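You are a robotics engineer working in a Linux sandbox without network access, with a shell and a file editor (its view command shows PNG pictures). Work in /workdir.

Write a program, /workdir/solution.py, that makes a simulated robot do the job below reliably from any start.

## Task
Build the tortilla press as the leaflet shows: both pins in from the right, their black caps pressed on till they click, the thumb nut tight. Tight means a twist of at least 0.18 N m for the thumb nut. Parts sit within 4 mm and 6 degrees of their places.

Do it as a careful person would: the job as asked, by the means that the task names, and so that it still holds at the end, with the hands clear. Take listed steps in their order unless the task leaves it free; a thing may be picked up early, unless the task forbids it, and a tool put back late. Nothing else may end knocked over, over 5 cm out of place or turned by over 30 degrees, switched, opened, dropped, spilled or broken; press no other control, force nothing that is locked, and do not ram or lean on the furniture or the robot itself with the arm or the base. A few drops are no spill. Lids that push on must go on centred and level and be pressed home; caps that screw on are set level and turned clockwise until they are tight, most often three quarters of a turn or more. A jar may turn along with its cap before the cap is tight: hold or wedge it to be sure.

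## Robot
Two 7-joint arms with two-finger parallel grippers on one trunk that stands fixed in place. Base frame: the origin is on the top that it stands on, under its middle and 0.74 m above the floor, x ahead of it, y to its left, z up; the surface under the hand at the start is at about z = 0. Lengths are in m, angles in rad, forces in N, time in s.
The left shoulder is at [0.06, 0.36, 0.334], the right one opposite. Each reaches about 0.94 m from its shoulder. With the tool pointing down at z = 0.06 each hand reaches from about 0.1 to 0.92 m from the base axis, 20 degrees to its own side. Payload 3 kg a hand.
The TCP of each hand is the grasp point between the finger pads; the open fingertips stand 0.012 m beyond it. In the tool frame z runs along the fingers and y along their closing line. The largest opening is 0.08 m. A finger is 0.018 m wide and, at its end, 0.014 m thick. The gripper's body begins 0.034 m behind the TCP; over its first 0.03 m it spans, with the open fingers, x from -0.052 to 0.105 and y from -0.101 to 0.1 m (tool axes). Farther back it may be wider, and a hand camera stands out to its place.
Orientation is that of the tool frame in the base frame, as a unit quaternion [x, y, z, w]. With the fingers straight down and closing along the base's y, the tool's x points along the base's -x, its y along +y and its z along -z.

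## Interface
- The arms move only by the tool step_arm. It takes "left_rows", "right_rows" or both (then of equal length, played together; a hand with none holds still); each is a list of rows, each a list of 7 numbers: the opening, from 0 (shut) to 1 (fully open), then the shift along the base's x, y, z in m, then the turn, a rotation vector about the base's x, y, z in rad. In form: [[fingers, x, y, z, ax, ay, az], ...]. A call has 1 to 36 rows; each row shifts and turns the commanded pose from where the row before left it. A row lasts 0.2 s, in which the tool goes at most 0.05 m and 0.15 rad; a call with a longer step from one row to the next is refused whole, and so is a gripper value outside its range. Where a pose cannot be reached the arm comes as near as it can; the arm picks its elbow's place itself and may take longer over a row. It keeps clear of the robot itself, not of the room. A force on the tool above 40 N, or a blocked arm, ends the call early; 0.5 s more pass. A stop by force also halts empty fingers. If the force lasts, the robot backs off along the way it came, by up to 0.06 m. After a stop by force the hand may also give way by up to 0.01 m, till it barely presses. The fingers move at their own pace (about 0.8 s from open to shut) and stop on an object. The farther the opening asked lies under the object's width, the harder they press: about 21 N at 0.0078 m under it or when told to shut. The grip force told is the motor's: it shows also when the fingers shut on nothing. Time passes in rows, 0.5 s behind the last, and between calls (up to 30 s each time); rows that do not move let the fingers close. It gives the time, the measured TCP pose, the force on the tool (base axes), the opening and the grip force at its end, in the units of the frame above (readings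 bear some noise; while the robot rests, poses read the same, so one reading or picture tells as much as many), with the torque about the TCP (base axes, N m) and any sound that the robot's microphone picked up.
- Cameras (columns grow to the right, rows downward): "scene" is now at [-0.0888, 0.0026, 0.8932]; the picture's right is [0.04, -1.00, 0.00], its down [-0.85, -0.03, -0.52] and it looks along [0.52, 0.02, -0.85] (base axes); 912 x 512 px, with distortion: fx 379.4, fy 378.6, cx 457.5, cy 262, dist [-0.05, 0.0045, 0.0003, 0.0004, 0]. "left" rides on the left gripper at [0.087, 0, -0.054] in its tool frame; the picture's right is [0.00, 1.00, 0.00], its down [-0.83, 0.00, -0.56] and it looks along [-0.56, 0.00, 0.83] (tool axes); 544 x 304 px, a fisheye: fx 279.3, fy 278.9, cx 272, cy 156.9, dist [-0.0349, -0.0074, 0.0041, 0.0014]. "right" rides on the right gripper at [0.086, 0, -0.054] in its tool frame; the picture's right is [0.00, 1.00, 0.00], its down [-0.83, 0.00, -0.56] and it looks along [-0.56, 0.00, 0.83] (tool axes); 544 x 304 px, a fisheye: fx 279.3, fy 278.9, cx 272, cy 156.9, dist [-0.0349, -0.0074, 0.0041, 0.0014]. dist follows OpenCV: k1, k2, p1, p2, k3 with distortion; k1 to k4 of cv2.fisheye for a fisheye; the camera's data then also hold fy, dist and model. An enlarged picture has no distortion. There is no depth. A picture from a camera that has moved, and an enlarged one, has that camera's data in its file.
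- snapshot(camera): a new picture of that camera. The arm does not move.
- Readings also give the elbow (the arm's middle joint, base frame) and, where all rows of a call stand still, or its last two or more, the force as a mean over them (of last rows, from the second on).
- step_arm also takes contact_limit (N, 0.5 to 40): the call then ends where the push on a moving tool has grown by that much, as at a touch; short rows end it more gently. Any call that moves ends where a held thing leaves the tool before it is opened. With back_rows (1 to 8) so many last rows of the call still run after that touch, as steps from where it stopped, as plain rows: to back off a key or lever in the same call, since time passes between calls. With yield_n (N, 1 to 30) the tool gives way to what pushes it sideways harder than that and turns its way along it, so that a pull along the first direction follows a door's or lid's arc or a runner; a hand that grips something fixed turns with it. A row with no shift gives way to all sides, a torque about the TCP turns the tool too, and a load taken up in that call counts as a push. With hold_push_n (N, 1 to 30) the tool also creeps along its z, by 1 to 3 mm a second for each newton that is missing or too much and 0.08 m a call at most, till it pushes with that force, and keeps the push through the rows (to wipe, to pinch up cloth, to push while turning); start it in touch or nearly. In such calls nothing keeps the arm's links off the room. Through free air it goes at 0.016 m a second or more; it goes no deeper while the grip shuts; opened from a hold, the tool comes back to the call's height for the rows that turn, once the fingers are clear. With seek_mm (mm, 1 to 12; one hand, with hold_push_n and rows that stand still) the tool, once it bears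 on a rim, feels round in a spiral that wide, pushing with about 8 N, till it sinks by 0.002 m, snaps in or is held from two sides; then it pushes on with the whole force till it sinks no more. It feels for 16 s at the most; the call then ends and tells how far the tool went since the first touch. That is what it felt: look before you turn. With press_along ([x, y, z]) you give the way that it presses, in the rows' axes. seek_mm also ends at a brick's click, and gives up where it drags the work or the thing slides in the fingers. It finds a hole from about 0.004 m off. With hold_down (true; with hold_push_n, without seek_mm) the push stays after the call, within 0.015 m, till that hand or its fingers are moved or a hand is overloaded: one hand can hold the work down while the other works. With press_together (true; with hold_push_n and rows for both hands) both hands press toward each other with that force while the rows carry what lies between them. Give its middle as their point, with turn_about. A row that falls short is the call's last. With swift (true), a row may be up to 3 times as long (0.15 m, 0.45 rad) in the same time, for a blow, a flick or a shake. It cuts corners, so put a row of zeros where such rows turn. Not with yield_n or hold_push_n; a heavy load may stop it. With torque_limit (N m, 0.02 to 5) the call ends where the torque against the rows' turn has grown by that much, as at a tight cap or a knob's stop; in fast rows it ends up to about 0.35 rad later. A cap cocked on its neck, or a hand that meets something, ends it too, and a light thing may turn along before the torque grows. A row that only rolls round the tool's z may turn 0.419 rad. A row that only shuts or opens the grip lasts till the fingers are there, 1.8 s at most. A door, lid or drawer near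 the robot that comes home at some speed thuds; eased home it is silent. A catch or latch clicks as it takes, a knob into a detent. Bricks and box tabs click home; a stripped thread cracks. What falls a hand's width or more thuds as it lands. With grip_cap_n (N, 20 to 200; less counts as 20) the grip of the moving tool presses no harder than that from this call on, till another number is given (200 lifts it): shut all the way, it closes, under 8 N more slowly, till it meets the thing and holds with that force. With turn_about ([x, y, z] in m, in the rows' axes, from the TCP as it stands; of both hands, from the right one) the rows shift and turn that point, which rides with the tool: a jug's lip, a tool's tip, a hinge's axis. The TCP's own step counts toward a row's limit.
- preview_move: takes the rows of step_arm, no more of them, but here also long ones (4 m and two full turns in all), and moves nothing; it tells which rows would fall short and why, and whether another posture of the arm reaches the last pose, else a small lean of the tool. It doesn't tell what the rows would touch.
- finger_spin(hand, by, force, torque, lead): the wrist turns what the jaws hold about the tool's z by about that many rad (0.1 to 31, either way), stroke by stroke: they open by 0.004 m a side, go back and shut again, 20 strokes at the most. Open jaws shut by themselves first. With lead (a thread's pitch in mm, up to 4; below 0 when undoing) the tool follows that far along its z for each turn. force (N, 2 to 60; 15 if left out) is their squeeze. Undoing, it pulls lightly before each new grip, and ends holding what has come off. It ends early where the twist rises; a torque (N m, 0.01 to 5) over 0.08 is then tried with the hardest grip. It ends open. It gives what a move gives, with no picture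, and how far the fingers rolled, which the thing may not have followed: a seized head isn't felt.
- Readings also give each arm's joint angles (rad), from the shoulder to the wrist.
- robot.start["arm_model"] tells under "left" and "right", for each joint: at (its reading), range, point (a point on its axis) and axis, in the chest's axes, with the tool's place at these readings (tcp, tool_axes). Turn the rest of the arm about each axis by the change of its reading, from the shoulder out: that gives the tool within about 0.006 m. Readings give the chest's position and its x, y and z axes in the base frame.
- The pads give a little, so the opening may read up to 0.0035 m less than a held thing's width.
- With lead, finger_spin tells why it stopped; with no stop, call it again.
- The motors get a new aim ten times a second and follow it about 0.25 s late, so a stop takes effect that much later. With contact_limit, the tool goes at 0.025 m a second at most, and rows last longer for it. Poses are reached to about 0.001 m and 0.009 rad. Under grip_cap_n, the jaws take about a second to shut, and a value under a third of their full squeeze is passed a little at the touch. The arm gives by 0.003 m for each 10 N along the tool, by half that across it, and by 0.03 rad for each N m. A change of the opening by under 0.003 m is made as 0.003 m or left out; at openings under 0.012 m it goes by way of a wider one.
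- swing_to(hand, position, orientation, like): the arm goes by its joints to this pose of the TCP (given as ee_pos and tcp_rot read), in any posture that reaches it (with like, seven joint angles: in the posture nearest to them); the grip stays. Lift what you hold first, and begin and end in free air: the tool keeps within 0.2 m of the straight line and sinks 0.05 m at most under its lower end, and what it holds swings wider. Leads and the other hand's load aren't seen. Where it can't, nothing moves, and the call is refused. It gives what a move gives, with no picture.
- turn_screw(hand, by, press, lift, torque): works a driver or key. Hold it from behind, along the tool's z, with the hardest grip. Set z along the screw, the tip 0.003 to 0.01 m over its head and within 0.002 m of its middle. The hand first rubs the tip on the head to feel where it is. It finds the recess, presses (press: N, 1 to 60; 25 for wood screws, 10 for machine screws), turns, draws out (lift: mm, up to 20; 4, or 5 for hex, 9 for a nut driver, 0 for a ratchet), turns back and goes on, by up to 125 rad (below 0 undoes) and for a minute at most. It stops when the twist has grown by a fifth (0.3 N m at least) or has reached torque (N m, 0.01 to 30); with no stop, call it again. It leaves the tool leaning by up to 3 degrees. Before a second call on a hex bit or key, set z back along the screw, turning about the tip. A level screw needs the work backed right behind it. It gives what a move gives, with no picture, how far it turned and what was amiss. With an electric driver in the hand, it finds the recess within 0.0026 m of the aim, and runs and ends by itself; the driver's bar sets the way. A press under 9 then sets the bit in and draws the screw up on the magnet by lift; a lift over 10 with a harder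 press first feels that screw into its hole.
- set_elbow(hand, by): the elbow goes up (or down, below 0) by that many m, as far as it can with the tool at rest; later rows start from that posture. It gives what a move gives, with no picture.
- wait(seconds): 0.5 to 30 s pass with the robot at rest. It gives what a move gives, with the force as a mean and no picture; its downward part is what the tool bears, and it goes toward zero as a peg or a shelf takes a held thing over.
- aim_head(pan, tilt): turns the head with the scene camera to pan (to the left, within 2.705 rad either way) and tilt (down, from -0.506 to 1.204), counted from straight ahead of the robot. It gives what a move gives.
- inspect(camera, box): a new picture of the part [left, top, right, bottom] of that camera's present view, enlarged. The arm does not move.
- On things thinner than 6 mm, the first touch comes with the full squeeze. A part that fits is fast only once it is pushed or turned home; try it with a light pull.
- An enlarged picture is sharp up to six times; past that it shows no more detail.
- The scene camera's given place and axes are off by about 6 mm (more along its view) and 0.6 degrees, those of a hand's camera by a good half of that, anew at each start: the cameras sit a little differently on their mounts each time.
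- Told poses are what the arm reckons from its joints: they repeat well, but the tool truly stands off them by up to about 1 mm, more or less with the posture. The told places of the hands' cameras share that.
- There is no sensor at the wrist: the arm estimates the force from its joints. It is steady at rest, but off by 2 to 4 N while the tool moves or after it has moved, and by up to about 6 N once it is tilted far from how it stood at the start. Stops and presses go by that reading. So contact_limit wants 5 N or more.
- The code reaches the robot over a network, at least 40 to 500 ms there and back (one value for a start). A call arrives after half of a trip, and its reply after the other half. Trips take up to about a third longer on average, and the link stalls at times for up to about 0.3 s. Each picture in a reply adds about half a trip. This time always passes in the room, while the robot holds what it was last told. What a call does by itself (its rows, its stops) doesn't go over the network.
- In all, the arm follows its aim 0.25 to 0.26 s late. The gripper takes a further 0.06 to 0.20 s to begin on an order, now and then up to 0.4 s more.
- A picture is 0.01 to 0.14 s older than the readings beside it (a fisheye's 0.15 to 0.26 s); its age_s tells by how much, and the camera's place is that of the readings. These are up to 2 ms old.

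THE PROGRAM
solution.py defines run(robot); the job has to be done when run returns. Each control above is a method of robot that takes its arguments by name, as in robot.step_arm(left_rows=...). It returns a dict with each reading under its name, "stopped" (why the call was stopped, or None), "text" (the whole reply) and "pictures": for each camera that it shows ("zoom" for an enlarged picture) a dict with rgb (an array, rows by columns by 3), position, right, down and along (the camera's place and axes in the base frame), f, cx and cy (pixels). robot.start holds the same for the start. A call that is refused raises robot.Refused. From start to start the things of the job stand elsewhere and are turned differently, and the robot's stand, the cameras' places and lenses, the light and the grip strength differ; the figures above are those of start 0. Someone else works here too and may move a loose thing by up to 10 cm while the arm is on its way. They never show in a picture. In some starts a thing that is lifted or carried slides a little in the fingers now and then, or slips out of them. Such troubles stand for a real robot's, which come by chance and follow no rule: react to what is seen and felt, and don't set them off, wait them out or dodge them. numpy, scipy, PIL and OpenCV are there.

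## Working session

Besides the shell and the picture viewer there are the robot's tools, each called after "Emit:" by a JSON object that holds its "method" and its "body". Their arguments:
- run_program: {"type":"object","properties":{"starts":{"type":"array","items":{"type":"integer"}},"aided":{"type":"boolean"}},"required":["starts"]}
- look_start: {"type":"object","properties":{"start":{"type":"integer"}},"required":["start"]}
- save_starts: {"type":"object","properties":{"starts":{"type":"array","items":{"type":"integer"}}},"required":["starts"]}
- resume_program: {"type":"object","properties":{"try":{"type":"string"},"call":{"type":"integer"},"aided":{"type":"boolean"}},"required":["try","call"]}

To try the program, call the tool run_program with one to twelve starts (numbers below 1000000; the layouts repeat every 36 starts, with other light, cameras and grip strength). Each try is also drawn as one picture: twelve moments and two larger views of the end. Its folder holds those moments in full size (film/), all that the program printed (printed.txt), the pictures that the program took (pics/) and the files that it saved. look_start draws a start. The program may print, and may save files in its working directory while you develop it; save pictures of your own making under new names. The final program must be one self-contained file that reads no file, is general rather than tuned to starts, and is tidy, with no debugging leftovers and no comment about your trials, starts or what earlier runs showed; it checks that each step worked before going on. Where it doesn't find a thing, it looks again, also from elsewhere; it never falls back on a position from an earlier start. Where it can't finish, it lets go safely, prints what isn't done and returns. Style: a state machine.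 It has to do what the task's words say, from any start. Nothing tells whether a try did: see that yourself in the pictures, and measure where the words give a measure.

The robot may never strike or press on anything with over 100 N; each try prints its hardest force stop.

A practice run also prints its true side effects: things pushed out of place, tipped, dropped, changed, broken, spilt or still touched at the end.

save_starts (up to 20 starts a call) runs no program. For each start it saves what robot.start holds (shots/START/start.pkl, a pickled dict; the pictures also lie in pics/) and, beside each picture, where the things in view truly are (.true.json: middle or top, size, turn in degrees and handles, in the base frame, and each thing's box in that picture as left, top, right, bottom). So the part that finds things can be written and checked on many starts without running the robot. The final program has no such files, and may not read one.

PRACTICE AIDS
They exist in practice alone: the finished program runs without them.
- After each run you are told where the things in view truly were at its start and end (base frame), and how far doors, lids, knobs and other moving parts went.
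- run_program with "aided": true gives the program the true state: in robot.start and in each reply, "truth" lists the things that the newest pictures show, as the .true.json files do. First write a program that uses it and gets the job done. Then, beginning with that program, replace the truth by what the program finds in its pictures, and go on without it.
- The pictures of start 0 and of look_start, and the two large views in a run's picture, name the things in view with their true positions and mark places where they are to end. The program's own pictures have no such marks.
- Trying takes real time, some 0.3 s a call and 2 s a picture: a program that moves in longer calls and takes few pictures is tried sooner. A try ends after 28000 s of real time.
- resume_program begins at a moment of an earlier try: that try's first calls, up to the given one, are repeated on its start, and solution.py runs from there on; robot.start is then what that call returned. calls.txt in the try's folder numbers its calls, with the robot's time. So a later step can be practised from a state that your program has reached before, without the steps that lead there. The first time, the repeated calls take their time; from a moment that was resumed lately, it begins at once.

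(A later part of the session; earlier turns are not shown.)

```bash
cd /workdir; cat src/90_job.py
```

```text
# ---------------------------------------------------------------- the job

ENTRY_GAP = 4 * MM
BRACING_RUN = 18 * MM
SEATED = 3.5 * MM
TOUCH = 8
LIGHT_TOUCH = 5
SEATING_PUSH = 12
CAP_PUSH = 32
NUT_TWIST = 0.18
NUT_LEAD = 1.25 * MM
NUT_TRAVEL = 7.5 * MM
NUT_HOLD = 7.3 * MM
NUT_OPENING = 44 * MM
SWEEP = 50 * DEG
PATIENCE = 120
PINS = LONG_PIN, SHORT_PIN
PARTS = [*PINS, TALL_POST, TALL_POST, PLATE, LEVER, BLOCK, GRIP, NUT, SHORT_POST, SHORT_POST, CAP, CAP, DOWEL, DOWEL]


class Job:
    """The state machine. Each state is a method that returns the next one.

    `placed` tells that the present part has been let go in the press, `secured` that a cap has clicked or the
    nut is tight. `risked` is a tool pose that will be shunned if trying it leads to trouble."""

    def __init__(self, robot):
        self.cell = Cell(robot)
        self.world, self.arm = self.cell.world, self.cell.right
        self.built, self.effort, self.retries = {}, 0, 0
        self.part = self.plan = self.seen = self.bracing = self.beside = self.wrench = self.risked = None
        self.surveyed = self.direct = self.placed = self.secured = False

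    def run(self):
        state = self.survey_table
        while state:
            state = self.advance(state)
        if len(self.built) < len(STEPS):
            print('Not done:', ', '.join(step.name for step in STEPS[len(self.built):]))

    def advance(self, state):
        self.effort += 1
        try:
            state = state()
        except Trouble as trouble:
            print('Trouble:', trouble)
            return self.recover if self.effort < 1.2 * PATIENCE else None
        return self.give_up if self.effort > PATIENCE and state in (self.choose, self.search, self.carry, self.verify) else state

    @property
    def step(self):
        return STEPS[len(self.built)]

    def loose(self):
        """The parts that would serve for the present step."""
        return [thing for thing in self.world.all(self.step.kind) if thing not in self.built.values()]

    def seat(self, step):
        """The step's site with the part all the way in, following the part that it goes into."""
        base, tilt = self.world.base.pose, (3 if step.kind is NUT else 92) * DEG
        site = Site(base @ step.seat, base[:3, :3] @ step.way, step.run + ENTRY_GAP, tilt)
        if step.anchor:
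            meant = base @ STEPS_BY_NAME[step.anchor].seat
            mouth = site.mouth(step.kind)
            shift = apply(self.built[step.anchor].pose @ inverse(meant), mouth) - mouth
            site = site._replace(pose=shifted(site.pose, shift - site.way * (shift @ site.way)))
        return site

    def goal(self):
        """The site where the fingers are to let go of the present part."""
        site, short = self.seat(self.step), self.step.short
        return site._replace(pose=shifted(site.pose, -site.way * short), run=site.run - short)

    # -------- finding and taking a part

    def survey_table(self):
        self.effort += PATIENCE // 4
        hunt(self.cell, PARTS, survey(self.cell))
        for thing in self.world.things:
            if thing.kind.holds:
                thing.pose = self.world.at_rest(thing, 3 * MM)
        self.surveyed, self.effort = True, 0
        return self.choose

    def choose(self):
        """Choose a part for the present step, and plan its way."""
        known, site, plans = self.part in self.loose(), self.goal(), []
        parts = [self.part] if known else sorted(self.loose(), key=lambda part: distance(part.pose, site.pose))
        self.plan_bracing()
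        for part in parts:
            if all(plan.cost > EASY_COST for plan, _ in plans) and (plan := plan_move(self.cell, part, site, self.beside)):
                plans.append((plan, part))
        if not plans:
            self.part = parts[0] if parts else None
            return self.drag if known else self.search
        self.plan, self.part = min(plans, key=lambda pair: pair[0].cost)
        self.arm, self.seen, self.direct, self.retries = self.plan.arm, self.part.pose, self.plan.site is site, 0
        return self.approach

    def approach(self):
        """Come over the part and look at it from two heights."""
        arm, part, pick = self.arm, self.part, self.plan.pick
        arm.other.park()
        arm.grip(pick.opening)
        self.risked = pick.tool
        arm.travel(pick.empty, backed(pick.tool, HOVER))
        stance, views = Estimate(), []
        for height in (HOVER, HOVER / 2):
            if views:
                arm.exits = [arm.aim]
                arm.go(backed(part.pose @ inverse(self.seen) @ pick.tool, height))
            views.append(arm.look(around(part.corners, 8 * MM), stance))
            if not resight(self.world, part, views):
                self.world.misses.append(part.position)
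                raise Trouble(f'the {self.step.name} is not where it was')
            change = step_between(self.seen, part.pose)
            if np.linalg.norm(change[:3]) > 4 * MM or np.linalg.norm(change[3:]) > 7 * DEG:
                self.risked = None
                arm.withdraw()
                return self.choose
        return self.grasp

    def grasp(self):
        arm, part, plan = self.arm, self.part, self.plan
        change = part.pose @ inverse(self.seen)
        tool = change @ plan.pick.tool
        if distance(arm.aim, backed(tool, HOVER / 2)) > MM:
            arm.go(backed(tool, HOVER / 2))
        arm.move(tool, contact_limit=TOUCH, settle=3)
        if distance(arm.pose, tool) > 2.5 * MM:
            raise Trouble(f'the hand did not get to the {self.step.name}')
        if plan.origin.askew:
            arm.grip(plan.grasp.width + 2 * MM)
        arm.grip(0)
        if not -4 * MM < arm.width - plan.grasp.width < 3 * MM:
            raise Trouble(f'the fingers did not get hold of the {self.step.name}')
        closing = arm.pose[:3, 1]
        part.pose = shifted(change @ plan.origin.pose, closing * (step_between(tool, arm.pose)[:3] @ closing))
        arm.hold(part)
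        self.risked, arm.exits = None, [plan.origin.above @ arm.aim]
        if plan.origin.way[2] > -0.9:
            arm.exits.insert(0, plan.origin.entry @ arm.aim)
        arm.withdraw()
        return self.carry

    def drag(self):
        """Draw a part that the fingers cannot get round into the open."""
        plan = plan_drag(self.cell, self.part)
        if not plan:
            self.effort += PATIENCE // 6
            raise Trouble(f'there is no way to take the {self.step.name}')
        arm, visit, shift = plan
        self.arm, self.risked = arm, visit.tool
        arm.other.park()
        self.come_behind(arm, visit, 6 * MM * Z - shift)
        arm.move(shifted(arm.aim, -10 * MM * Z), 2 * MM, contact_limit=LIGHT_TOUCH)
        arm.move(shifted(arm.aim, -1.6 * MM * Z))
        arm.move(shifted(arm.aim, shift), 4 * MM, contact_limit=2 * TOUCH)
        self.part.pose, self.risked = shifted(self.part.pose, shift), None
        arm.aim, arm.exits = arm.pose, [backed(arm.pose, HOVER)]
        arm.withdraw()
        return self.search

    # -------- putting it in

    def look_at_load(self, mouth=None):
        """Check how the part sits in the fingers; gives the hand's view, which also takes in the mouth."""
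        arm, part = self.arm, self.part
        points = np.r_[part.corners, part.corners - 20 * MM * Z if mouth is None else around(mouth[None], 45 * MM)]
        view = arm.look(around(points, 5 * MM))
        if not sight_load(arm, view):
            raise Trouble(f'the {self.step.name} is not seen in the fingers')
        return view

    def place_as_held(self, site, beside=None):
        """How the hand can bring its load to the site, or None."""
        held = Grasp(inverse(self.arm.load.grasp), self.plan.grasp.width, 0, None)
        return Access(self.cell, self.part, site, [held], beside, 2 * MM).best(self.arm)

    def go_over(self, site, place):
        self.plan, self.risked = self.plan._replace(site=site, place=place), place.tool
        self.arm.travel(place.loaded, site.above @ place.tool)
        self.risked = None

    def carry(self):
        self.look_at_load()
        if not (contact(self.arm)[:, 2] < 9 * MM).any():
            return self.lower
        self.plan_bracing()
        site, beside = (self.goal(), self.beside) if self.direct else (self.plan.site, None)
        place = self.place_as_held(site, beside)
        if not place:
            return self.set_aside
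        self.go_over(site, place)
        return self.lay_down if not self.direct else self.brace if beside else self.line_up

    def set_aside(self):
        """Take the part to a lay-by, to be grasped anew."""
        self.arm.other.park()
        options = [(site, place) for site in lay_bys(self.world, self.part)
                   for place in [self.place_as_held(site)] if place]
        if not options:
            return self.lower
        self.go_over(*min(options, key=lambda option: option[1].cost))
        return self.lay_down

    def lower(self):
        """Put the part down on whatever is under it."""
        arm = self.arm
        arm.exits = [arm.aim]
        arm.move(shifted(arm.aim, -Z * self.part.corners[:, 2].min()), contact_limit=LIGHT_TOUCH)
        arm.load = None
        arm.grip(arm.width + 8 * MM)
        arm.withdraw()
        return self.search

    def tool_for(self, site):
        """The pose of the tool in which its load is at the site."""
        return self.part.kind.matched(site.pose, self.part.pose) @ inverse(self.arm.load.grasp)

    def lay_down(self):
        arm, site = self.arm, self.plan.site
        sight_load(arm, arm.look(around(self.part.corners, 15 * MM)))
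        tool, arm.exits = self.tool_for(site), [arm.aim]
        arm.go(site.above @ tool, settle=0)
        arm.move(shifted(tool, -Z * 0.5 * MM), contact_limit=TOUCH, settle=2)
        self.let_go()
        return self.choose

    def line_up(self):
        """Bring the part before its hole, measuring it against the press."""
        arm, step, views = self.arm, self.step, []
        arm.exits = [arm.aim]
        for _ in range(3):
            views = views[:1] + [self.look_at_load(self.goal().mouth(step.kind))]
            head = witness(self.cell)
            if register(self.world, views, head, arm if step.kind is LEVER else None) < PLAIN:
                return self.find_press
            if step.anchor:
                self.confirm_built(step.anchor, [*views, head])
            views[-1].screen = Solids.join([views[-1].screen, self.part.solids])
            site = self.goal()
            tool = site.entry @ self.tool_for(site)
            change = distance(arm.aim, tool)
            if change > 0.3 * MM:
                arm.go(tool)
            if change < 1.5 * MM:
                break
        self.plan = self.plan._replace(site=site)
        return self.insert

    def still_to_go(self, site):
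        return (site.pose[:3, 3] - self.part.position) @ site.way

    def insert(self):
        arm, site, kind = self.arm, self.plan.site, self.step.kind
        arm.exits.insert(0, arm.aim)
        self.cell.sounds = ''
        home = shifted(arm.aim, site.way * (self.still_to_go(site) + 0.5 * MM))
        if kind is PLATE:
            self.lead_plate()
        arm.move(home, 5 * MM, 2, contact_limit=CAP_PUSH / 2 if kind is CAP else TOUCH)
        if self.still_to_go(site) > SEATED and kind in (*PINS, CAP):
            arm.go(shifted(arm.aim, -site.way * ENTRY_GAP))
            if kind is CAP:
                self.back_pin()
            arm.move(home, 5 * MM, 2, contact_limit=CAP_PUSH / 2 if kind is CAP else TOUCH)
        elif self.still_to_go(site) > SEATED and kind not in (PLATE, LEVER):
            arm.move(home, 2.5 * MM, 2, contact_limit=SEATING_PUSH)
            if self.still_to_go(site) > SEATED:
                arm.feel_in(site.way, SEATING_PUSH)
        if self.still_to_go(site) > SEATED or arm.empty:
            raise Trouble(f'the {self.step.name} does not go in')
        if kind is CAP:
            self.press_cap()
        elif kind is GRIP:
            self.centre_lever()
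        elif kind is NUT:
            self.start_nut()
        self.placed = True
        self.let_go()
        return self.push_pin if kind in PINS else self.verify

    def lead_plate(self):
        """Ease the plate's tongue in between the short posts: one edge first, then the other beside it."""
        arm, underside = self.arm, self.part.pose @ placed(0, 0, -10)
        tool = inverse(underside) @ arm.aim
        for y, z, roll in ((2.5, 1, 0), (2.5, -4.5, 5), (-1.2, -4.5, 5), (-1.2, -11, 0)):
            if arm.move(underside @ placed(-2.5, y, z, turn(X * roll * DEG)) @ tool, 3 * MM, 1, contact_limit=TOUCH):
                raise Trouble('the plate catches on a post')

    def centre_lever(self):
        """The lever and its posts have play: lead its end to its proper place by the part on its stud."""
        arm, lever = self.arm, self.built['lever']
        shift = ((self.world.base.pose @ self.step.seat)[:3, 3] - self.part.position) * (1, 1, 0)
        if np.linalg.norm(shift) > MM:
            arm.move(shifted(arm.aim, shift), 2 * MM, 2, contact_limit=TOUCH)
            lever.pose = self.world.base.pose @ STEPS_BY_NAME['lever'].seat

    def let_go(self):
        arm = self.arm
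        arm.load, arm.exits = None, [backed(arm.aim, HOVER)]
        arm.grip(self.plan.place.opening)
        arm.withdraw()

    # -------- pins, caps and the nut

    def behind(self, arm, thing, run, pose):
        """How the arm can set its shut fingertips against the head of a pin at that pose, coming from `run` away."""
        visit = Access(self.cell, thing, Site(pose, -pose[:3, 2], run), presses_of(thing.kind)).best(arm)
        if not visit:
            raise Trouble(f'the {arm.name} hand cannot get behind the {thing.kind.name}')
        return visit

    def come_behind(self, arm, visit, back):
        """Shut the fingers and bring them to that shift from where they are to press."""
        arm.grip(0)
        arm.travel(visit.loaded, shifted(visit.tool, back + RISE * Z))
        arm.exits = [arm.aim]
        arm.go(shifted(visit.tool, back))

    def push_pin(self):
        arm, pin, seat = self.arm, self.part, self.seat(self.step)
        run = self.still_to_go(seat) + 2 * ENTRY_GAP
        visit = self.behind(arm, pin, run, seat.pose)
        self.come_behind(arm, visit, -seat.way * run)
        arm.move(shifted(visit.tool, seat.way * 2 * MM), 5 * MM, 2, contact_limit=TOUCH)
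        pin.pose = shifted(seat.pose, seat.way * min(step_between(visit.tool, arm.pose)[:3] @ seat.way, 0))
        arm.exits = [backed(shifted(arm.aim, -seat.way * 10 * MM), HOVER / 2)]
        arm.withdraw()
        return self.verify

    def plan_bracing(self):
        """While a cap is pressed on, the left hand is to back its pin."""
        self.beside = None
        if self.step.kind is CAP:
            seat = self.seat(STEPS_BY_NAME[self.step.anchor])
            self.bracing = self.behind(self.cell.left, self.built[self.step.anchor], BRACING_RUN, seat.pose)
            self.beside = self.cell.left.solids_at(self.bracing.empty, self.bracing.tool, 0)

    def brace(self):
        arm, way = self.cell.left, self.seat(self.step).way
        self.come_behind(arm, self.bracing, way * BRACING_RUN)
        arm.exits.insert(0, arm.aim)
        self.back_pin()
        return self.line_up

    def back_pin(self):
        """Set the left fingertips against the head of the pin, pushing it home if it has come out."""
        arm = self.cell.left
        arm.move(self.bracing.tool, 5 * MM, 2, contact_limit=TOUCH)
        if distance(arm.pose, self.bracing.tool) > SEATED:
            raise Trouble(f'the {self.step.anchor} cannot be pushed home')

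    def press_cap(self):
        """Squeeze cap and pin between the hands, little by little, until the cap snaps on."""
        cell, way, strokes = self.cell, self.plan.site.way, 0
        while 'snap' not in cell.sounds and -self.arm.force @ way < CAP_PUSH and strokes < 12:
            cell.squeeze(way * 2 * MM)
            strokes += 1
        self.secured = 'snap' in cell.sounds
        cell.squeeze(-way * (2 * strokes + 1) * MM)
        cell.left.withdraw()
        if not self.secured:
            raise Trouble(f'the {self.step.name} does not click')

    def start_nut(self):
        """Turn the nut onto its thread, as far as the wrist allows."""
        arm = self.arm
        room = arm.model.high[6] - arm.posture[6] - 0.25
        arm.move(nudged(arm.aim, np.r_[0, 0, -0.5 * MM, -Z * min(room, 2 * SWEEP)]))

    def reach_nut(self):
        """Come over the nut, upright and closing across the lever, with the most room to roll."""
        arm, seat = self.arm, self.world.base.pose @ self.step.seat
        tools = np.array([shifted(seat @ twin @ spin(Y, np.pi), NUT_HOLD * Z) for twin in (np.eye(4), HALF_TURNS[2])])
        arm.grip(NUT_OPENING)
        postures, strains = arm.postures(backed(tools, HOVER), arm.obstacles())
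        best = (np.abs(postures[:, 6] - arm.model.middle[6]) + 9 * np.isinf(strains)).argmin()
        arm.travel(postures[best], backed(tools[best], HOVER))
        self.wrench, arm.exits = tools[best], [arm.aim]
        return self.centre_nut if self.secured else self.screw_nut

    def stroke(self, height, start, end):
        """Take hold of the nut, roll it clockwise and let go; gives the twist that the fingers bore at the end."""
        arm, tool = self.arm, backed(self.wrench, height)
        arm.go(tool @ spin(Z, start), settle=0)
        arm.grip(0)
        if arm.width < NUT.holds[0].width - 3 * MM or arm.move(tool @ spin(Z, end), settle=2):
            raise Trouble('the thumb nut has left the fingers')
        twist = arm.twist
        arm.grip(NUT_OPENING)
        return twist - arm.twist

    def screw_nut(self):
        """Run the nut most of the way down in long strokes."""
        top = min(self.still_to_go(self.seat(self.step)), NUT_TRAVEL)
        for height in np.arange(top, NUT_LEAD, -NUT_LEAD * SWEEP / np.pi):
            self.stroke(height, -SWEEP, SWEEP)
        self.part.pose = self.world.base.pose @ self.step.seat
        return self.tighten_nut

    def tighten_nut(self):
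        """Go on in short strokes, by turns to either side, till the nut has borne the twist more than once."""
        twists = np.zeros(0)
        while (twists > NUT_TWIST + 0.02).sum() < 3 and (twists > NUT_TWIST / 2).sum() < 14 and len(twists) < 60:
            end = (SWEEP if len(twists) % 2 else -0.2 * SWEEP) - 7 * DEG * (len(twists) // 2 % 4)
            sweep = (20 if twists.max(initial=0) > NUT_TWIST / 2 else 35) * DEG
            twists = np.r_[twists, self.stroke(0, end - sweep, end)]
        print('twists', twists.round(2))
        self.secured = twists.max() > NUT_TWIST
        if not self.secured:
            self.effort += PATIENCE // 4
            raise Trouble('the thumb nut does not get tight')
        return self.centre_nut

    def centre_nut(self):
        """The lever and its posts have play: set them right by closing on the nut, lengthwise and crosswise."""
        arm = self.arm
        roll = arm.model.solve(self.wrench, arm.posture)[0][0, 6] - arm.model.middle[6]
        for angle in -np.sign(roll) * np.pi / 2, 0:
            arm.go(self.wrench @ spin(Z, angle))
            arm.grip(0)
            arm.grip(NUT_OPENING)
        arm.withdraw()
        return self.verify

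    # -------- checking

    def confirm_built(self, name, views):
        """Fit a part that should be in its place, within the play that it has there, or else part of the way in;
        gives how well the views show it."""
        step, part = STEPS_BY_NAME[name], self.built.get(name, self.part)
        screen, seat, fits = self.world.solids(part), self.seat(step), []

        def at(shift):
            return Thing(part.kind, shifted(seat.pose, shift * MM))

        shifts = [0 * X, -2 * seat.way, 2 * seat.way, -4 * seat.way, 3 * X, -3 * X, 3 * Y, -3 * Y]
        if name not in self.built:
            proud = [-seat.way * length for length in np.arange(6, seat.run / MM, 3)]
            shifts += sorted(proud, key=lambda shift: promise(at(shift), views, screen))[-2:]
            depth = self.still_to_go(seat) / MM
            shifts.sort(key=lambda shift: abs(shift @ seat.way + depth) > max(depth / 2, 4.5))
        for shift in shifts:
            guess = at(shift).believe(np.array([1, 1, 0.4]) * MM, np.array([0.4, 0.4, 1.5]) * DEG)
            guess.score = confirm(guess, views, screen, [3, 2, 1.5, 1, 0.7]) - 0.015 * min(np.linalg.norm(shift), 5)
            fits.append(guess)
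            if guess.score > SURE:
                break
        best = max(fits, key=lambda guess: guess.score)
        part.pose = best.pose if best.score > PLAIN else seat.pose
        return best.score

    def in_place(self):
        step = self.step
        off, askew = step.kind.misfit(self.part.pose, self.seat(step).pose)
        if step.kind is NUT:
            off = distance(self.part.pose, self.world.base.pose @ step.seat) * self.secured
        return off < SEATED and askew < 4 * DEG if step.kind is not PLATE else off + 0.04 * askew < 2.6 * MM

    def verify(self):
        """See where the part has come to sit; while that leaves a doubt, look from other sides."""
        arm, part, step, views, sightings = self.arm, self.part, self.step, [], []
        for _ in range(3):
            if views:
                arm.stand_to_see(part.position, 0.17 + part.kind.radius, None, 35 * DEG, [part], views)
            views.append(arm.look(around(part.corners, 35 * MM)))
            pair = [views[-1], witness(self.cell)]
            if register(self.world, pair[:1], pair[1]) < PLAIN:
                return self.find_press
            if step.anchor:
                self.confirm_built(step.anchor, pair)
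            sightings.append((self.confirm_built(step.name, pair), part.pose))
            if sightings[-1][0] > PLAIN and self.in_place():
                return self.reach_nut if step.kind is NUT and not self.secured else self.tick_off
        score, part.pose = max(sightings, key=lambda sighting: sighting[0])
        print(f'The {step.name} is not seen in its place')
        if self.secured and (step.kind is CAP or score < PLAIN):
            return self.tick_off
        if score > PLAIN and step.kind in (*PINS, NUT):
            return self.reach_nut if step.kind is NUT else self.push_pin
        self.placed = False
        return self.choose if score > PLAIN else self.search

    def tick_off(self):
        self.built[self.step.name] = self.part
        self.world.base.riders.append(self.part)
        self.placed = self.secured = False
        self.effort = 0
        return self.choose if len(self.built) < len(STEPS) else self.finish

    def finish(self):
        self.cell.park()

    # -------- when something has gone wrong

    def recover(self):
        """Get the hands into free air, and go on from what has become of the part."""
        arm, part = self.arm, self.part
        if arm.load and arm.empty:
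            arm.load = self.risked = None
            part.pose = shifted(part.pose, Z * (self.world.level_under(part) - part.corners[:, 2].min()))
            self.placed = self.secured or distance(part.pose, self.goal().pose) < self.goal().run + RISE
        if self.risked is not None:
            self.cell.shunned.append(self.risked)
        self.risked = None
        if not arm.load and arm.opening == 0 and not arm.empty:
            arm.grip(arm.width + 8 * MM)
        arm.other.withdraw()
        if arm.load and self.secured:
            self.placed = True
            self.let_go()
        arm.withdraw()
        if self.effort > PATIENCE:
            return self.give_up
        if arm.load:
            self.retries += 1
            return self.carry if self.retries % 3 else self.set_aside
        return self.verify if self.placed else self.search if self.surveyed else self.survey_table

    def search(self):
        """Look for the present part afresh."""
        others = [thing for thing in self.loose() if thing is not self.part]
        if self.part in self.loose():
            seek(self.cell, self.part)
        elif not others:
            hunt(self.cell, [self.step.kind], scene_views(self.cell))
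        self.part = next((thing for thing in self.loose() if thing not in others), None)
        if not self.loose():
            self.effort += PATIENCE // 3
            raise Trouble(f'the {self.step.name} is not to be found')
        return self.choose

    def find_press(self):
        print('The press is not where it was')
        for arm in (self.arm.other, self.arm):
            arm.withdraw()
        seek_press(self.cell)
        self.effort += PATIENCE // 12
        return self.carry if self.arm.load else self.verify

    def give_up(self):
        return self.set_aside if self.arm.load else self.finish


def run(robot):
    Job(robot).run()
```

```bash
cd /workdir; cat lg.sh; ls runs/039_start41 | head -20; grep -n "thumb nut\|twists\|Trouble\|not seen" runs/039_start41/log.txt | head -60; cat runs/039_start41/printed.txt | tail -30
```

```text
#!/bin/sh
# lg.sh run_start [from-pattern] [n] [width]
d=$(ls -d /workdir/runs/$1 /workdir/runs/$1_* /workdir/runs/${1%_*}_start${1#*_} 2>/dev/null | tail -1); sed -n "/${2:-.}/,\$p" $d/log.txt | grep -v "^  #.*swing_to\|^  #.* wait" | sed 's/ real [0-9]* cpu [0-9]*//; s/  */ /g; s/\[ /[/g; s/stopped in row//' | cut -c1-${4:-165} | head -${3:-90}
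calls.txt
ck
film
film.png
fits
log.txt
ov
pics
printed.txt
solution.py
12:   find 199s long pin 0.69 [620 289  22] | short pin 0.71 [565 257  22] | tall post 1.15 [ 573 -238   67] | tall post 1.14 [ 576 -178   67] | plate 0.88 [ 430 -259   16] | lever 0.87 [500 291  17] | block 0.92 [446 204  13] | red grip 0.89 [337 370  21] | thumb nut 0.92 [286 450   6] | short post 0.91 [ 663 -144   38] | short post 0.79 [ 631 -364   19] | cap 0.85 [ 627 -199   15] | cap 0.86 [ 669 -355    9] | dowel 0.87 [367 156  25] MISSING ['dowel'] leads dowel 0.65 [285 266  18] dowel 0.34 [ 500 -488    3] dowel 0.33 [418 114  30]
115:PRINT Trouble: the right short post is not where it was
552:== #466 choose [thumb nut] real 1112 cpu 209
553:   plan thumb nut [286.  450.4   6. ] 13s left 5.6 g 1.4 (0, 1, 170, 0) pick 1.9/10 place 0.3/10  [ 485.  -200.    11.9]
554:== #466 approach [thumb nut] real 1124 cpu 218
558:   resight thumb nut True 1.00 d [ 0.  -1.2 -0. ] [ 0. -0.  0.] at [286.  449.2   6. ] [-0. -0.  1.]
560:   resight thumb nut True 0.94 d [-0.1 -0.3  0.7] [-0. -0. -0.] at [285.9 448.9   6.7] [-0.  0.  1.]
561:== #473 grasp [thumb nut] real 1135 cpu 219
565:== #476 carry [thumb nut] real 1138 cpu 219
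571:PRINT Trouble: the left arm was stopped on its way: stopped (left hand): the held thing left the tool; the commanded pose is now the measured one
572:== #480 recover [thumb nut] real 1145 cpu 220
573:== #480 search [thumb nut] real 1145 cpu 220
576:   resight thumb nut False 0.92 d [0. 0. 0.] [0. 0. 0.] at [585.1 148.1  15.6] [-0.09  0.27  0.96]
577:   find 1s thumb nut 0.78 [576 131   9]  
578:== #486 choose [thumb nut] real 1152 cpu 221
579:   plan thumb nut [575.7 130.6   8.9] 25s left 5.0 g 1.6 (0, 1, 160, 0) pick 1.0/6 place 0.4/20  [ 485.  -200.    11.9]
580:== #486 approach [thumb nut] real 1177 cpu 237
583:   resight thumb nut True 0.73 d [ 0.4 -0.3  0.2] [-2.   3.2  0.7] at [576.1 130.2   9.1] [-0.   -0.23  0.97]
585:   resight thumb nut True 0.80 d [ 0.1 -0.1 -0.1] [-0.1  0.2  0. ] at [576.2 130.1   9. ] [-0.   -0.23  0.97]
586:== #492 grasp [thumb nut] real 1189 cpu 237
590:== #495 carry [thumb nut] real 1194 cpu 237
594:== #499 lay_down [thumb nut] real 1201 cpu 238
601:== #504 choose [thumb nut] real 1210 cpu 239
602:   plan thumb nut [ 485.  -200.    12.4] 1s right 1.7 g 1.0 (0, 1, 0, 0) pick 0.5/0 place 0.2/0  
603:== #504 approach [thumb nut] real 1211 cpu 240
607:   resight thumb nut True 0.99 d [-0.2 -0.2 -0.5] [ 0.1 -0.  -0. ] at [ 484.8 -200.2   11.9] [ 0. -0.  1.]
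609:   resight thumb nut True 0.99 d [-0.   0.   0.1] [-0.  0.  0.] at [ 484.7 -200.2   12. ] [0. 0. 1.]
610:== #512 grasp [thumb nut] real 1219 cpu 241
614:== #515 carry [thumb nut] real 1223 cpu 241
617:== #518 line_up [thumb nut] real 1228 cpu 241
625:== #523 insert [thumb nut] real 1237 cpu 243
630:== #527 verify [thumb nut] real 1247 cpu 243
633:   confirm thumb nut 0.89 0.95/0.76/0.8 0.83/0.76/0.8 off [ 0.5  0.9 -0. ] [0.2 0.2 0. ]
634:== #529 reach_nut [thumb nut] real 1250 cpu 244
637:== #532 screw_nut [thumb nut] real 1253 cpu 244
638:== #532 tighten_nut [thumb nut] real 1253 cpu 244
879:PRINT twists [ 0.    0.    0.   -0.01  0.01  0.    0.01 -0.01 -0.01  0.01  0.    0.    0.01 -0.01 -0.1  -0.01  0.    0.   -0.01  0.    0.    0.    0.    0.01  0.01  0.   -0.01  0.01  0.   -0.01 -0.01  0.    0.
881:PRINT Trouble: the thumb nut does not get tight
882:== #772 recover [thumb nut] real 1763 cpu 245
884:== #773 verify [thumb nut] real 1764 cpu 245
887:   confirm thumb nut 0.93 0.95/0.81/0.8 0.84/0.69/0.1 off [-0.1  0.4  0.1] [-0.   0.2  0. ]
888:== #775 reach_nut [thumb nut] real 1767 cpu 246
891:== #778 screw_nut [thumb nut] real 1768 cpu 246
892:== #778 tighten_nut [thumb nut] real 1768 cpu 246
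1133:PRINT twists [-0.01  0.   -0.01 -0.01  0.   -0.01  0.01 -0.01  0.    0.    0.   -0.01  0.    0.    0.01  0.01  0.    0.    0.   -0.01  0.    0.01 -0.02 -0.01 -0.01  0.    0.    0.    0.    0.01  0.03  0.    0.
1135:PRINT Trouble: the thumb nut does not get tight
1136:== #1018 recover [thumb nut] real 2197 cpu 247
1138:== #1019 verify [thumb nut] real 2198 cpu 247
1141:   confirm thumb nut 0.94 0.94/0.78/0.8 0.88/0.44/0.0 off [0.3 0.6 0.1] [-0.  -0.1 -0. ]
1142:== #1021 reach_nut [thumb nut] real 2201 cpu 248
1145:== #1024 screw_nut [thumb nut] real 2202 cpu 248
1146:== #1024 tighten_nut [thumb nut] real 2202 cpu 248
1387:PRINT twists [ 0.    0.    0.01  0.01  0.    0.01  0.01  0.01  0.    0.   -0.01 -0.01  0.    0.   -0.01  0.   -0.01  0.01 -0.01  0.    0.    0.   -0.02  0.01  0.    0.    0.   -0.01  0.   -0.01  0.01  0.01  0.01
1389:PRINT Trouble: the thumb nut does not get tight
1390:== #1264 recover [thumb nut] real 2662 cpu 249
1392:== #1265 give_up [thumb nut] real 2663 cpu 249
1393:== #1265 finish [thumb nut] real 2663 cpu 249
Trouble: the right short post is not where it was
Trouble: the left arm was stopped on its way: stopped (left hand): the held thing left the tool; the commanded pose is now the measured one
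twists [ 0.    0.    0.   -0.01  0.01  0.    0.01 -0.01 -0.01  0.01  0.    0.    0.01 -0.01 -0.1  -0.01  0.    0.   -0.01  0.    0.    0.    0.    0.01  0.01  0.   -0.01  0.01  0.   -0.01 -0.01  0.    0.
  0.    0.    0.   -0.01  0.01  0.    0.    0.    0.01  0.    0.01  0.01  0.    0.01  0.    0.    0.    0.    0.01 -0.01  0.    0.06  0.    0.01 -0.01  0.01 -0.01]
Trouble: the thumb nut does not get tight
twists [-0.01  0.   -0.01 -0.01  0.   -0.01  0.01 -0.01  0.    0.    0.   -0.01  0.    0.    0.01  0.01  0.    0.    0.   -0.01  0.    0.01 -0.02 -0.01 -0.01  0.    0.    0.    0.    0.01  0.03  0.    0.
  0.    0.11  0.    0.   -0.01 -0.01  0.    0.01 -0.01  0.01  0.    0.    0.04  0.    0.01  0.   -0.01 -0.01  0.    0.    0.    0.   -0.01  0.   -0.01  0.    0.  ]
Trouble: the thumb nut does not get tight
twists [ 0.    0.    0.01  0.01  0.    0.01  0.01  0.01  0.    0.   -0.01 -0.01  0.    0.   -0.01  0.   -0.01  0.01 -0.01  0.    0.    0.   -0.02  0.01  0.    0.    0.   -0.01  0.   -0.01  0.01  0.01  0.01
  0.   -0.01  0.   -0.01 -0.01 -0.01  0.   -0.01  0.01  0.01  0.    0.   -0.01 -0.02  0.09  0.    0.    0.01  0.    0.01  0.01  0.01 -0.01  0.   -0.02  0.   -0.09]
Trouble: the thumb nut does not get tight
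built 14
```

```bash
cd /workdir; cat src/60_motion.py
```

```text
# ---------------------------------------------------------------- cameras and arms

FULL_OPENING = 0.08
ROW_DIGITS = 4
ROOMY = 30 * MM
PALE_WOOD = 0.16, -0.31, 4.72
SEEDS = np.array([(0, 0.2, 0, 2, 0, 1, 0)] * 2 + [(-0.64 * side, 0.2, 0.8 * side, 2, 0, 1, 0) for side in (1, -1)]
                 + [(0, 0.3, 0, 2.8, 2.6 * side, 0.1, 0) for side in (1, -1)])
Load = namedtuple('Load', 'thing grasp down')


class Trouble(Exception):
    """A step did not work out as meant."""


class Refusal(Trouble):
    """The robot would not make a move."""


class Camera:
    """One of the robot's cameras, with the estimate of how it truly sits."""

    def __init__(self, name, picture, carrier, shift, rotation):
        self.name, self.fisheye = name, picture.get('model') == 'fisheye'
        self.lens = np.array([[picture['f'], 0, picture['cx']], [0, picture['fy'], picture['cy']], [0, 0, 1]])
        self.dist, self.size = np.array(picture['dist']), np.array(picture['rgb'].shape[1::-1])
        self.seat = inverse(carrier) @ told_pose(picture)
        self.mount = Estimate(shift=(shift, shift, 2 * shift), rotation=rotation)
        self.white = np.array(PALE_WOOD, np.float32)

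    def pose(self, carrier):
        return carrier @ self.seat @ self.mount.pose

    def pixels(self, carrier, points):
        local = apply(inverse(self.pose(carrier)), points)
        local[:, 2] = np.maximum(local[:, 2], 0.3 * np.linalg.norm(local, axis=1))
        project = cv2.fisheye.projectPoints if self.fisheye else cv2.projectPoints
        return project(local[:, None], np.zeros(3), np.zeros(3), self.lens, self.dist)[0][:, 0]

    def sees(self, carrier, point, screen):
        pixel = self.pixels(carrier, point[None])[0]
        inside = (np.abs(pixel - self.size / 2) < self.size / 2 - 8).all()
        return inside and not screen.hide(point[None], self.pose(carrier)[:3, 3])[0]

    def box(self, carrier, points):
        """The part of the picture that holds the points, or that is nearest to them."""
        pixels = np.clip(self.pixels(carrier, points), 0, self.size)
        half = np.maximum(np.ptp(pixels, axis=0) / 2, self.size / 14)
        middle = np.clip((pixels.min(0) + pixels.max(0)) / 2, half, self.size - half)
        return np.r_[middle - half, middle + half].tolist()


class Arm:
    """One arm: its readings, its motions and the planning of free paths."""

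    def __init__(self, cell, name):
        self.cell, self.name = cell, name
        start = cell.readings
        chest = frame(start['chest position'], Rotation.from_matrix(np.array(start['chest axes']).T).as_matrix())
        self.model = Kinematics(start['arm_model'][name], chest)
        self.side = np.sign(self.model.points[0, 1])
        self.camera = Camera(name, start['pictures'][name], self.pose, 2.5 * MM, 0.35 * DEG)
        self.aim, self.opening, self.load, self.exits = self.pose, FULL_OPENING, None, []
        self.berth = frame((0.42, 0.36 * self.side, 0.42), turn(np.pi * Y))
        self.berth_posture = self.postures(self.berth[None], ENVELOPE)[0][0]
        self.parked = self.solids_at(self.berth_posture, self.berth, FULL_OPENING)

    def reading(self, key):
        return np.array(self.cell.readings[f'{self.name}_{key}'])

    @property
    def pose(self):
        return frame(self.reading('ee_pos'), Rotation.from_quat(self.reading('tcp_rot')).as_matrix())

    @property
    def posture(self):
        return self.reading('joint angles')

    @property
    def width(self):
        return float(self.reading('gripper_width'))

    @property
    def empty(self):
        """Whether the fingers have shut on nothing."""
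        return self.width < 2.5 * MM

    @property
    def force(self):
        return self.reading('ft_force')

    @property
    def twist(self):
        return self.reading('wrist_torque')[2]

    @property
    def other(self):
        return next(arm for arm in self.cell.arms if arm is not self)

    @property
    def solids(self):
        return self.solids_at(self.posture, self.pose, self.width)

    def solids_at(self, posture, pose, width):
        balls = self.model.balls(posture)[0]
        links = Solids([frame(b) for b in balls], np.repeat(self.model.radii, 3), np.ones(len(balls)))
        return Solids.join([links, self.model.column, hand_solids(width).moved(pose)])

    # -------- moving

    def command(self, control, **arguments):
        """Call one of the robot's controls; tells why it stopped early, if it did."""
        try:
            self.cell.readings = reply = getattr(self.cell.robot, control)(**arguments)
        except self.cell.robot.Refused as refusal:
            raise Refusal(f'{control} was refused: {refusal}') from None
        self.cell.sounds += str(reply.get('heard', ''))
        for arm in self.cell.arms:
            if arm.load:
                arm.load.thing.pose = arm.pose @ arm.load.grasp
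        if reply['stopped']:
            self.other.aim = self.other.pose
        return reply['stopped']

    def move(self, goal, pace=30 * MM, settle=0, **options):
        """Go straight to the goal, by at most `pace` a row; tells why it stopped early, if it did."""
        start, step = self.aim, step_between(self.aim, goal)
        count = int(np.ceil(max(np.linalg.norm(step[:3]) / pace, np.linalg.norm(step[3:]) / 0.12, 1)))
        track = np.round(np.linspace(0, step, count + 1), ROW_DIGITS)
        steps = [*np.diff(track, axis=0), *np.zeros((settle, 6))]
        for first in range(0, len(steps), 36):
            stopped = self.command('step_arm', **self.rows(steps[first:first + 36]), **options)
            if stopped:
                way = unit(step[:3])
                on_line = frame(start[:3, 3] + way * (step_between(start, self.pose)[:3] @ way), self.pose[:3, :3])
                self.aim = on_line if "on the row's line" in self.cell.readings['text'] else self.pose
                return stopped
        self.aim = nudged(start, track[-1])
        return None

    def rows(self, steps):
        return {f'{self.name}_rows': [[self.opening / FULL_OPENING, *map(float, step)] for step in steps]}

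    def feel_in(self, way, push):
        """Feel round for the hole that the load has missed, and push it in."""
        self.command('step_arm', **self.rows(np.zeros((2, 6))), press_along=way.tolist(), hold_push_n=push, seek_mm=4)
        self.aim = self.pose

    def go(self, goal, pace=30 * MM, settle=4):
        """Go straight to the goal through what should be free air."""
        stopped = self.move(goal, pace, settle)
        if stopped or distance(self.pose, goal) > 5 * MM:
            self.aim = self.pose
            raise Trouble(f'the {self.name} hand fell short: {stopped}')

    def withdraw(self):
        """Go back to free air by the way that was noted on going in."""
        while self.exits:
            self.go(self.exits.pop(0), pace=15 * MM, settle=0 if self.exits else 2)

    def grip(self, opening):
        self.opening = float(np.clip(opening, 0, FULL_OPENING))
        return self.move(self.aim)

    def swing(self, posture, pose):
        stopped = self.command('swing_to', hand=self.name, position=pose[:3, 3].tolist(), like=posture.tolist(),
                               orientation=Rotation.from_matrix(pose[:3, :3]).as_quat().tolist())
        self.aim = self.pose if stopped else pose
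        if stopped:
            raise Trouble(f'the {self.name} arm was stopped on its way: {stopped}')

    def travel(self, posture, pose):
        """Take the tool to a pose in a given posture, round whatever is in the way.
        A swing that is refused is cut in two; if a short one is, that posture is shunned."""
        refused, stops = [], self.route(posture, [])
        while stops:
            try:
                self.swing(stops[0], self.model.poses(stops[0])[0] if stops[1:] else pose)
                stops.pop(0)
            except Refusal:
                if np.abs(self.posture - stops[0]).max() > 0.25:
                    stops.insert(0, (self.posture + stops[0]) / 2)
                elif stops[1:] and len(refused) < 6:
                    refused.append(stops[0])
                    stops = self.route(posture, refused)
                else:
                    raise
        self.command('wait', seconds=0.8)

    def hold(self, thing):
        """Note how the thing sits in the fingers, and which way gravity pulls it there."""
        self.load = Load(thing, inverse(self.pose) @ thing.pose, -self.pose[2, :3])

    # -------- planning

    def obstacles(self, *ignored):
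        held = [self.load.thing] if self.load else []
        return Solids.join([self.cell.world.obstacles(*ignored, *held), self.other.solids])

    def link_gaps(self, postures, solids):
        balls = self.model.balls(postures)
        distances = solids.distances(balls.reshape(-1, 3)).min(0).reshape(balls.shape[:2])
        return (distances - self.model.radii).min(1)

    def hand_gaps(self, poses, solids, width, reach=ROOMY):
        """The room left round the hand's body, and round its fingers."""
        solids = Solids.join([solids, self.cell.keep_out])
        fingers = [FINGER.cloud.gaps(poses @ finger, solids, reach) for finger in finger_poses(width)]
        return HAND.cloud.gaps(poses, solids, reach), np.minimum(*fingers)

    def gaps(self, postures, solids):
        """The room left round the whole arm and its load."""
        poses = self.model.poses(postures)
        gaps = [self.link_gaps(postures, solids), *self.hand_gaps(poses, solids, self.width)]
        if self.load:
            gaps.append(self.load.thing.shape.cloud.gaps(poses @ self.load.grasp, solids, ROOMY))
        return np.min(gaps, 0)

    def strain(self, postures, solids):
        """How awkward postures are; infinite where a link comes too near to something."""
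        model = self.model
        slack = np.minimum(postures - model.low, model.high - postures)
        cramped = (np.maximum(0.4 - slack, 0) ** 2).sum(1) * 10
        stretched = np.maximum(0.9 - postures[:, 3], 0) * 3
        gaps = self.link_gaps(postures, solids)
        costs = cramped + stretched + 0.2 * postures[:, 2] ** 2 + np.maximum(1 - gaps / (1.5 * ROOMY), 0) * 2
        return np.where(gaps > 12 * MM, costs + 0.05 * np.abs(postures - self.posture).sum(1), np.inf)

    def postures(self, poses, solids):
        """The least awkward posture for each pose, and its strain."""
        model = self.model
        reach = poses[:, :3, 3] - 0.2 * poses[:, :3, 2] - model.points[0]
        heading = np.arctan2(reach[:, 1], reach[:, 0])
        count = len(SEEDS) - 2 * (np.linalg.norm(reach[:, :2], axis=1).min() > 0.36)
        seeds = np.tile(SEEDS[:count], (len(poses), 1, 1))
        seeds[..., 0] += heading[:, None] * model.axes[0, 2]
        seeds, goals = seeds.reshape(-1, 7), np.repeat(poses, count, 0)
        seeds[:, 6] = model.middle[6]
        tools = model.poses(seeds)
        twist = Rotation.from_matrix(tools[:, :3, :3].transpose(0, 2, 1) @ goals[:, :3, :3]).as_quat(canonical=True)
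        roll = 2 * np.arctan2(twist[:, 2], twist[:, 3])
        roll[1::count] -= 2 * np.pi * np.sign(roll[1::count])
        seeds[:, 6] += np.clip(roll, -2.6, 2.6) * np.sign(model.axes[6] @ model.tool[:3, 2])
        postures, reached = model.solve(goals, seeds, 20)
        costs = np.where(reached, self.strain(postures, solids), np.inf).reshape(-1, count)
        return postures.reshape(-1, count, 7)[np.arange(len(poses)), costs.argmin(1)], costs.min(1)

    def route(self, goal, refused):
        """The postures to swing through on the way to the goal posture, keeping off the refused ones."""
        solids = self.obstacles()
        ends = np.array([self.posture, goal])

        def passable(pair, gaps):
            track = np.linspace(*pair, 40)
            return (all(np.abs(track - posture).max(1).min() > 0.9 * min(np.abs(ends - posture).max(1).min(), 0.3)
                        for posture in refused) and self.can_swing(*pair, solids, *gaps))

        if passable(ends, self.gaps(ends, solids)):
            return [goal]
        random = self.cell.random
        blend = np.repeat([0, 0.3, 0.5, 0.7, 1], 4)[:, None]
        seeds = ends[0] * (1 - blend) + ends[1] * blend
        poses = self.model.poses(seeds)
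        poses[:, 2, 3] += np.tile([0.05, 0.11, 0.2, 0.32], 5)
        nodes = np.concatenate([ends, self.model.solve(poses, seeds)[0]])
        blocked = set()
        for spread in (0.15, 0.3, 0.5, 0.7):
            gaps = self.gaps(nodes, solids)
            lengths = 0.7 + np.abs(nodes[:, None] - nodes[None]).max(2)
            usable = (gaps > 10 * MM) | (np.arange(len(nodes)) < 2)
            lengths[~usable] = lengths[:, ~usable] = np.inf
            for i, j in blocked:
                lengths[i, j] = lengths[j, i] = np.inf
            free = set()
            for _ in range(60):
                before = dijkstra(lengths, indices=1, return_predecessors=True)[1]
                if before[0] < 0:
                    break
                path = [0]
                while path[-1] != 1:
                    path.append(before[path[-1]])
                for i, j in zip(path, path[1:]):
                    if (i, j) not in free and not passable(nodes[[i, j]], gaps[[i, j]]):
                        blocked.add((i, j))
                        lengths[i, j] = lengths[j, i] = np.inf
                        break
                    free.add((i, j))
                else:
                    return list(nodes[path[1:]])
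            more = nodes[random.integers(len(nodes), size=40)] + random.normal(0, spread, (40, 7))
            nodes = np.concatenate([nodes, np.clip(more, self.model.low + 0.2, self.model.high - 0.2)])
        raise Trouble(f'no free way for the {self.name} arm')

    def can_swing(self, start, end, solids, start_gap, end_gap):
        blend = np.linspace(0, 1, 3 + int(np.abs(end - start).max() / 0.025))[:, None]
        postures = start + blend * (end - start)
        track = self.model.poses(postures)[:, :3, 3]
        straight = track[0] + blend * (track[-1] - track[0])
        if np.linalg.norm(track - straight, axis=1).max() > 0.15 or track[:, 2].min() < straight[:, 2].min() - 0.03:
            return False
        needed = np.full(len(blend), 18 * MM)
        for posture, gap in ((start, start_gap), (end, end_gap)):
            needed = np.minimum(needed, min(gap, 0.8 * gap) - 1.5 * MM + 0.04 * np.abs(postures - posture).max(1))
        return all((self.gaps(postures[k::4], solids) >= needed[k::4]).all() for k in (2, 0, 1, 3) if k < len(blend))

    # -------- looking

    def stand_to_see(self, point, range_, heading=None, slant=25 * DEG, ignored=(), earlier=()):
        """Put the camera at that range from the point, looking at it along the heading (seen from above),
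        at the slant from upright and from another side than the earlier views, as nearly as the room allows;
        tells whether there was a way."""
        yaws, slants = (g.ravel() for g in np.meshgrid(np.arange(0, 360, 22.5) * DEG, np.array([5, 20, 35, 50]) * DEG))
        sight = turn(-28 * DEG * Y) @ Z
        poses = np.array([frame(point, turn(Z * yaw) @ turn(Y * (np.pi + 28 * DEG - s)))
                          @ frame(-range_ * sight - self.camera.seat[:3, 3]) for yaw, s in zip(yaws, slants)])
        eyes = self.camera.pose(poses)[:, :3, 3]
        solids = self.obstacles()
        postures, costs = self.postures(poses, solids)
        costs += 3 * np.abs(slants - slant)
        if heading is not None:
            costs += 4 * (1 - np.cos(yaws - heading))
        for view in earlier:
            costs += 3 * np.exp(-(angle_between(eyes - point, view.eye - point) / (30 * DEG)) ** 2)
        screen = self.obstacles(*ignored)
        target = point + 12 * MM * np.array([X, -X, Y, -Y, Z]) + 5 * MM * Z
        costs += [3 * screen.hide(target, eye).mean() for eye in eyes]
        costs[self.gaps(postures, solids) < 20 * MM] = np.inf
        for best in np.argsort(costs)[:4]:
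            if np.isfinite(costs[best]):
                try:
                    self.travel(postures[best], poses[best])
                    return True
                except Trouble as trouble:
                    print('Another viewpoint is tried:', trouble)
        return False

    def park(self):
        if np.abs(step_between(self.pose, self.berth)).max() > 0.02:
            self.travel(self.berth_posture, self.berth)

    def look(self, points, stance=None):
        return self.cell.look(self.camera, self.pose, points, stance)


class Cell:
    """The robot, its cameras and what it knows of the table."""

    def __init__(self, robot):
        self.robot, self.readings, self.sounds = robot, robot.start, ''
        self.world, self.random, self.shunned, self.searched = World(), np.random.default_rng(0), [], []
        self.head = Camera('scene', robot.start['pictures']['scene'], np.eye(4), 5 * MM, 0.6 * DEG)
        self.arms = self.left, self.right = Arm(self, 'left'), Arm(self, 'right')
        self.keep_out = Solids.join([arm.model.keep_out for arm in self.arms])
        self.head_stance = Estimate(shift=LOCKED, rotation=LOCKED)

    def arms_for(self, point):
        """Both arms, the one on the point's side first."""
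        return sorted(self.arms, key=lambda arm: -arm.side * point[1])

    def park(self):
        for arm in sorted(self.arms, key=lambda arm: -arm.pose[2, 3]):
            arm.park()

    def squeeze(self, shift):
        """Shift the right hand by that much, and the left one against it."""
        rows = {}
        for arm, share in ((self.left, -shift), (self.right, shift)):
            rows.update(arm.rows([np.r_[share, 0, 0, 0], np.zeros(6), np.zeros(6)]))
            arm.aim = shifted(arm.aim, share)
        return self.right.command('step_arm', **rows)

    def look(self, camera, carrier, points, stance=None):
        """An enlarged picture that holds the points."""
        picture = self.robot.inspect(camera=camera.name, box=camera.box(carrier, points))['pictures']['zoom']
        view = View(picture, camera, carrier, stance or Estimate())
        robot = Solids.join([arm.solids for arm in self.arms]).grown(8 * MM * (camera is self.head))
        view.screen = robot.pick(robot.distances(view.eye[None])[:, 0] > 12 * MM)
        return view
```

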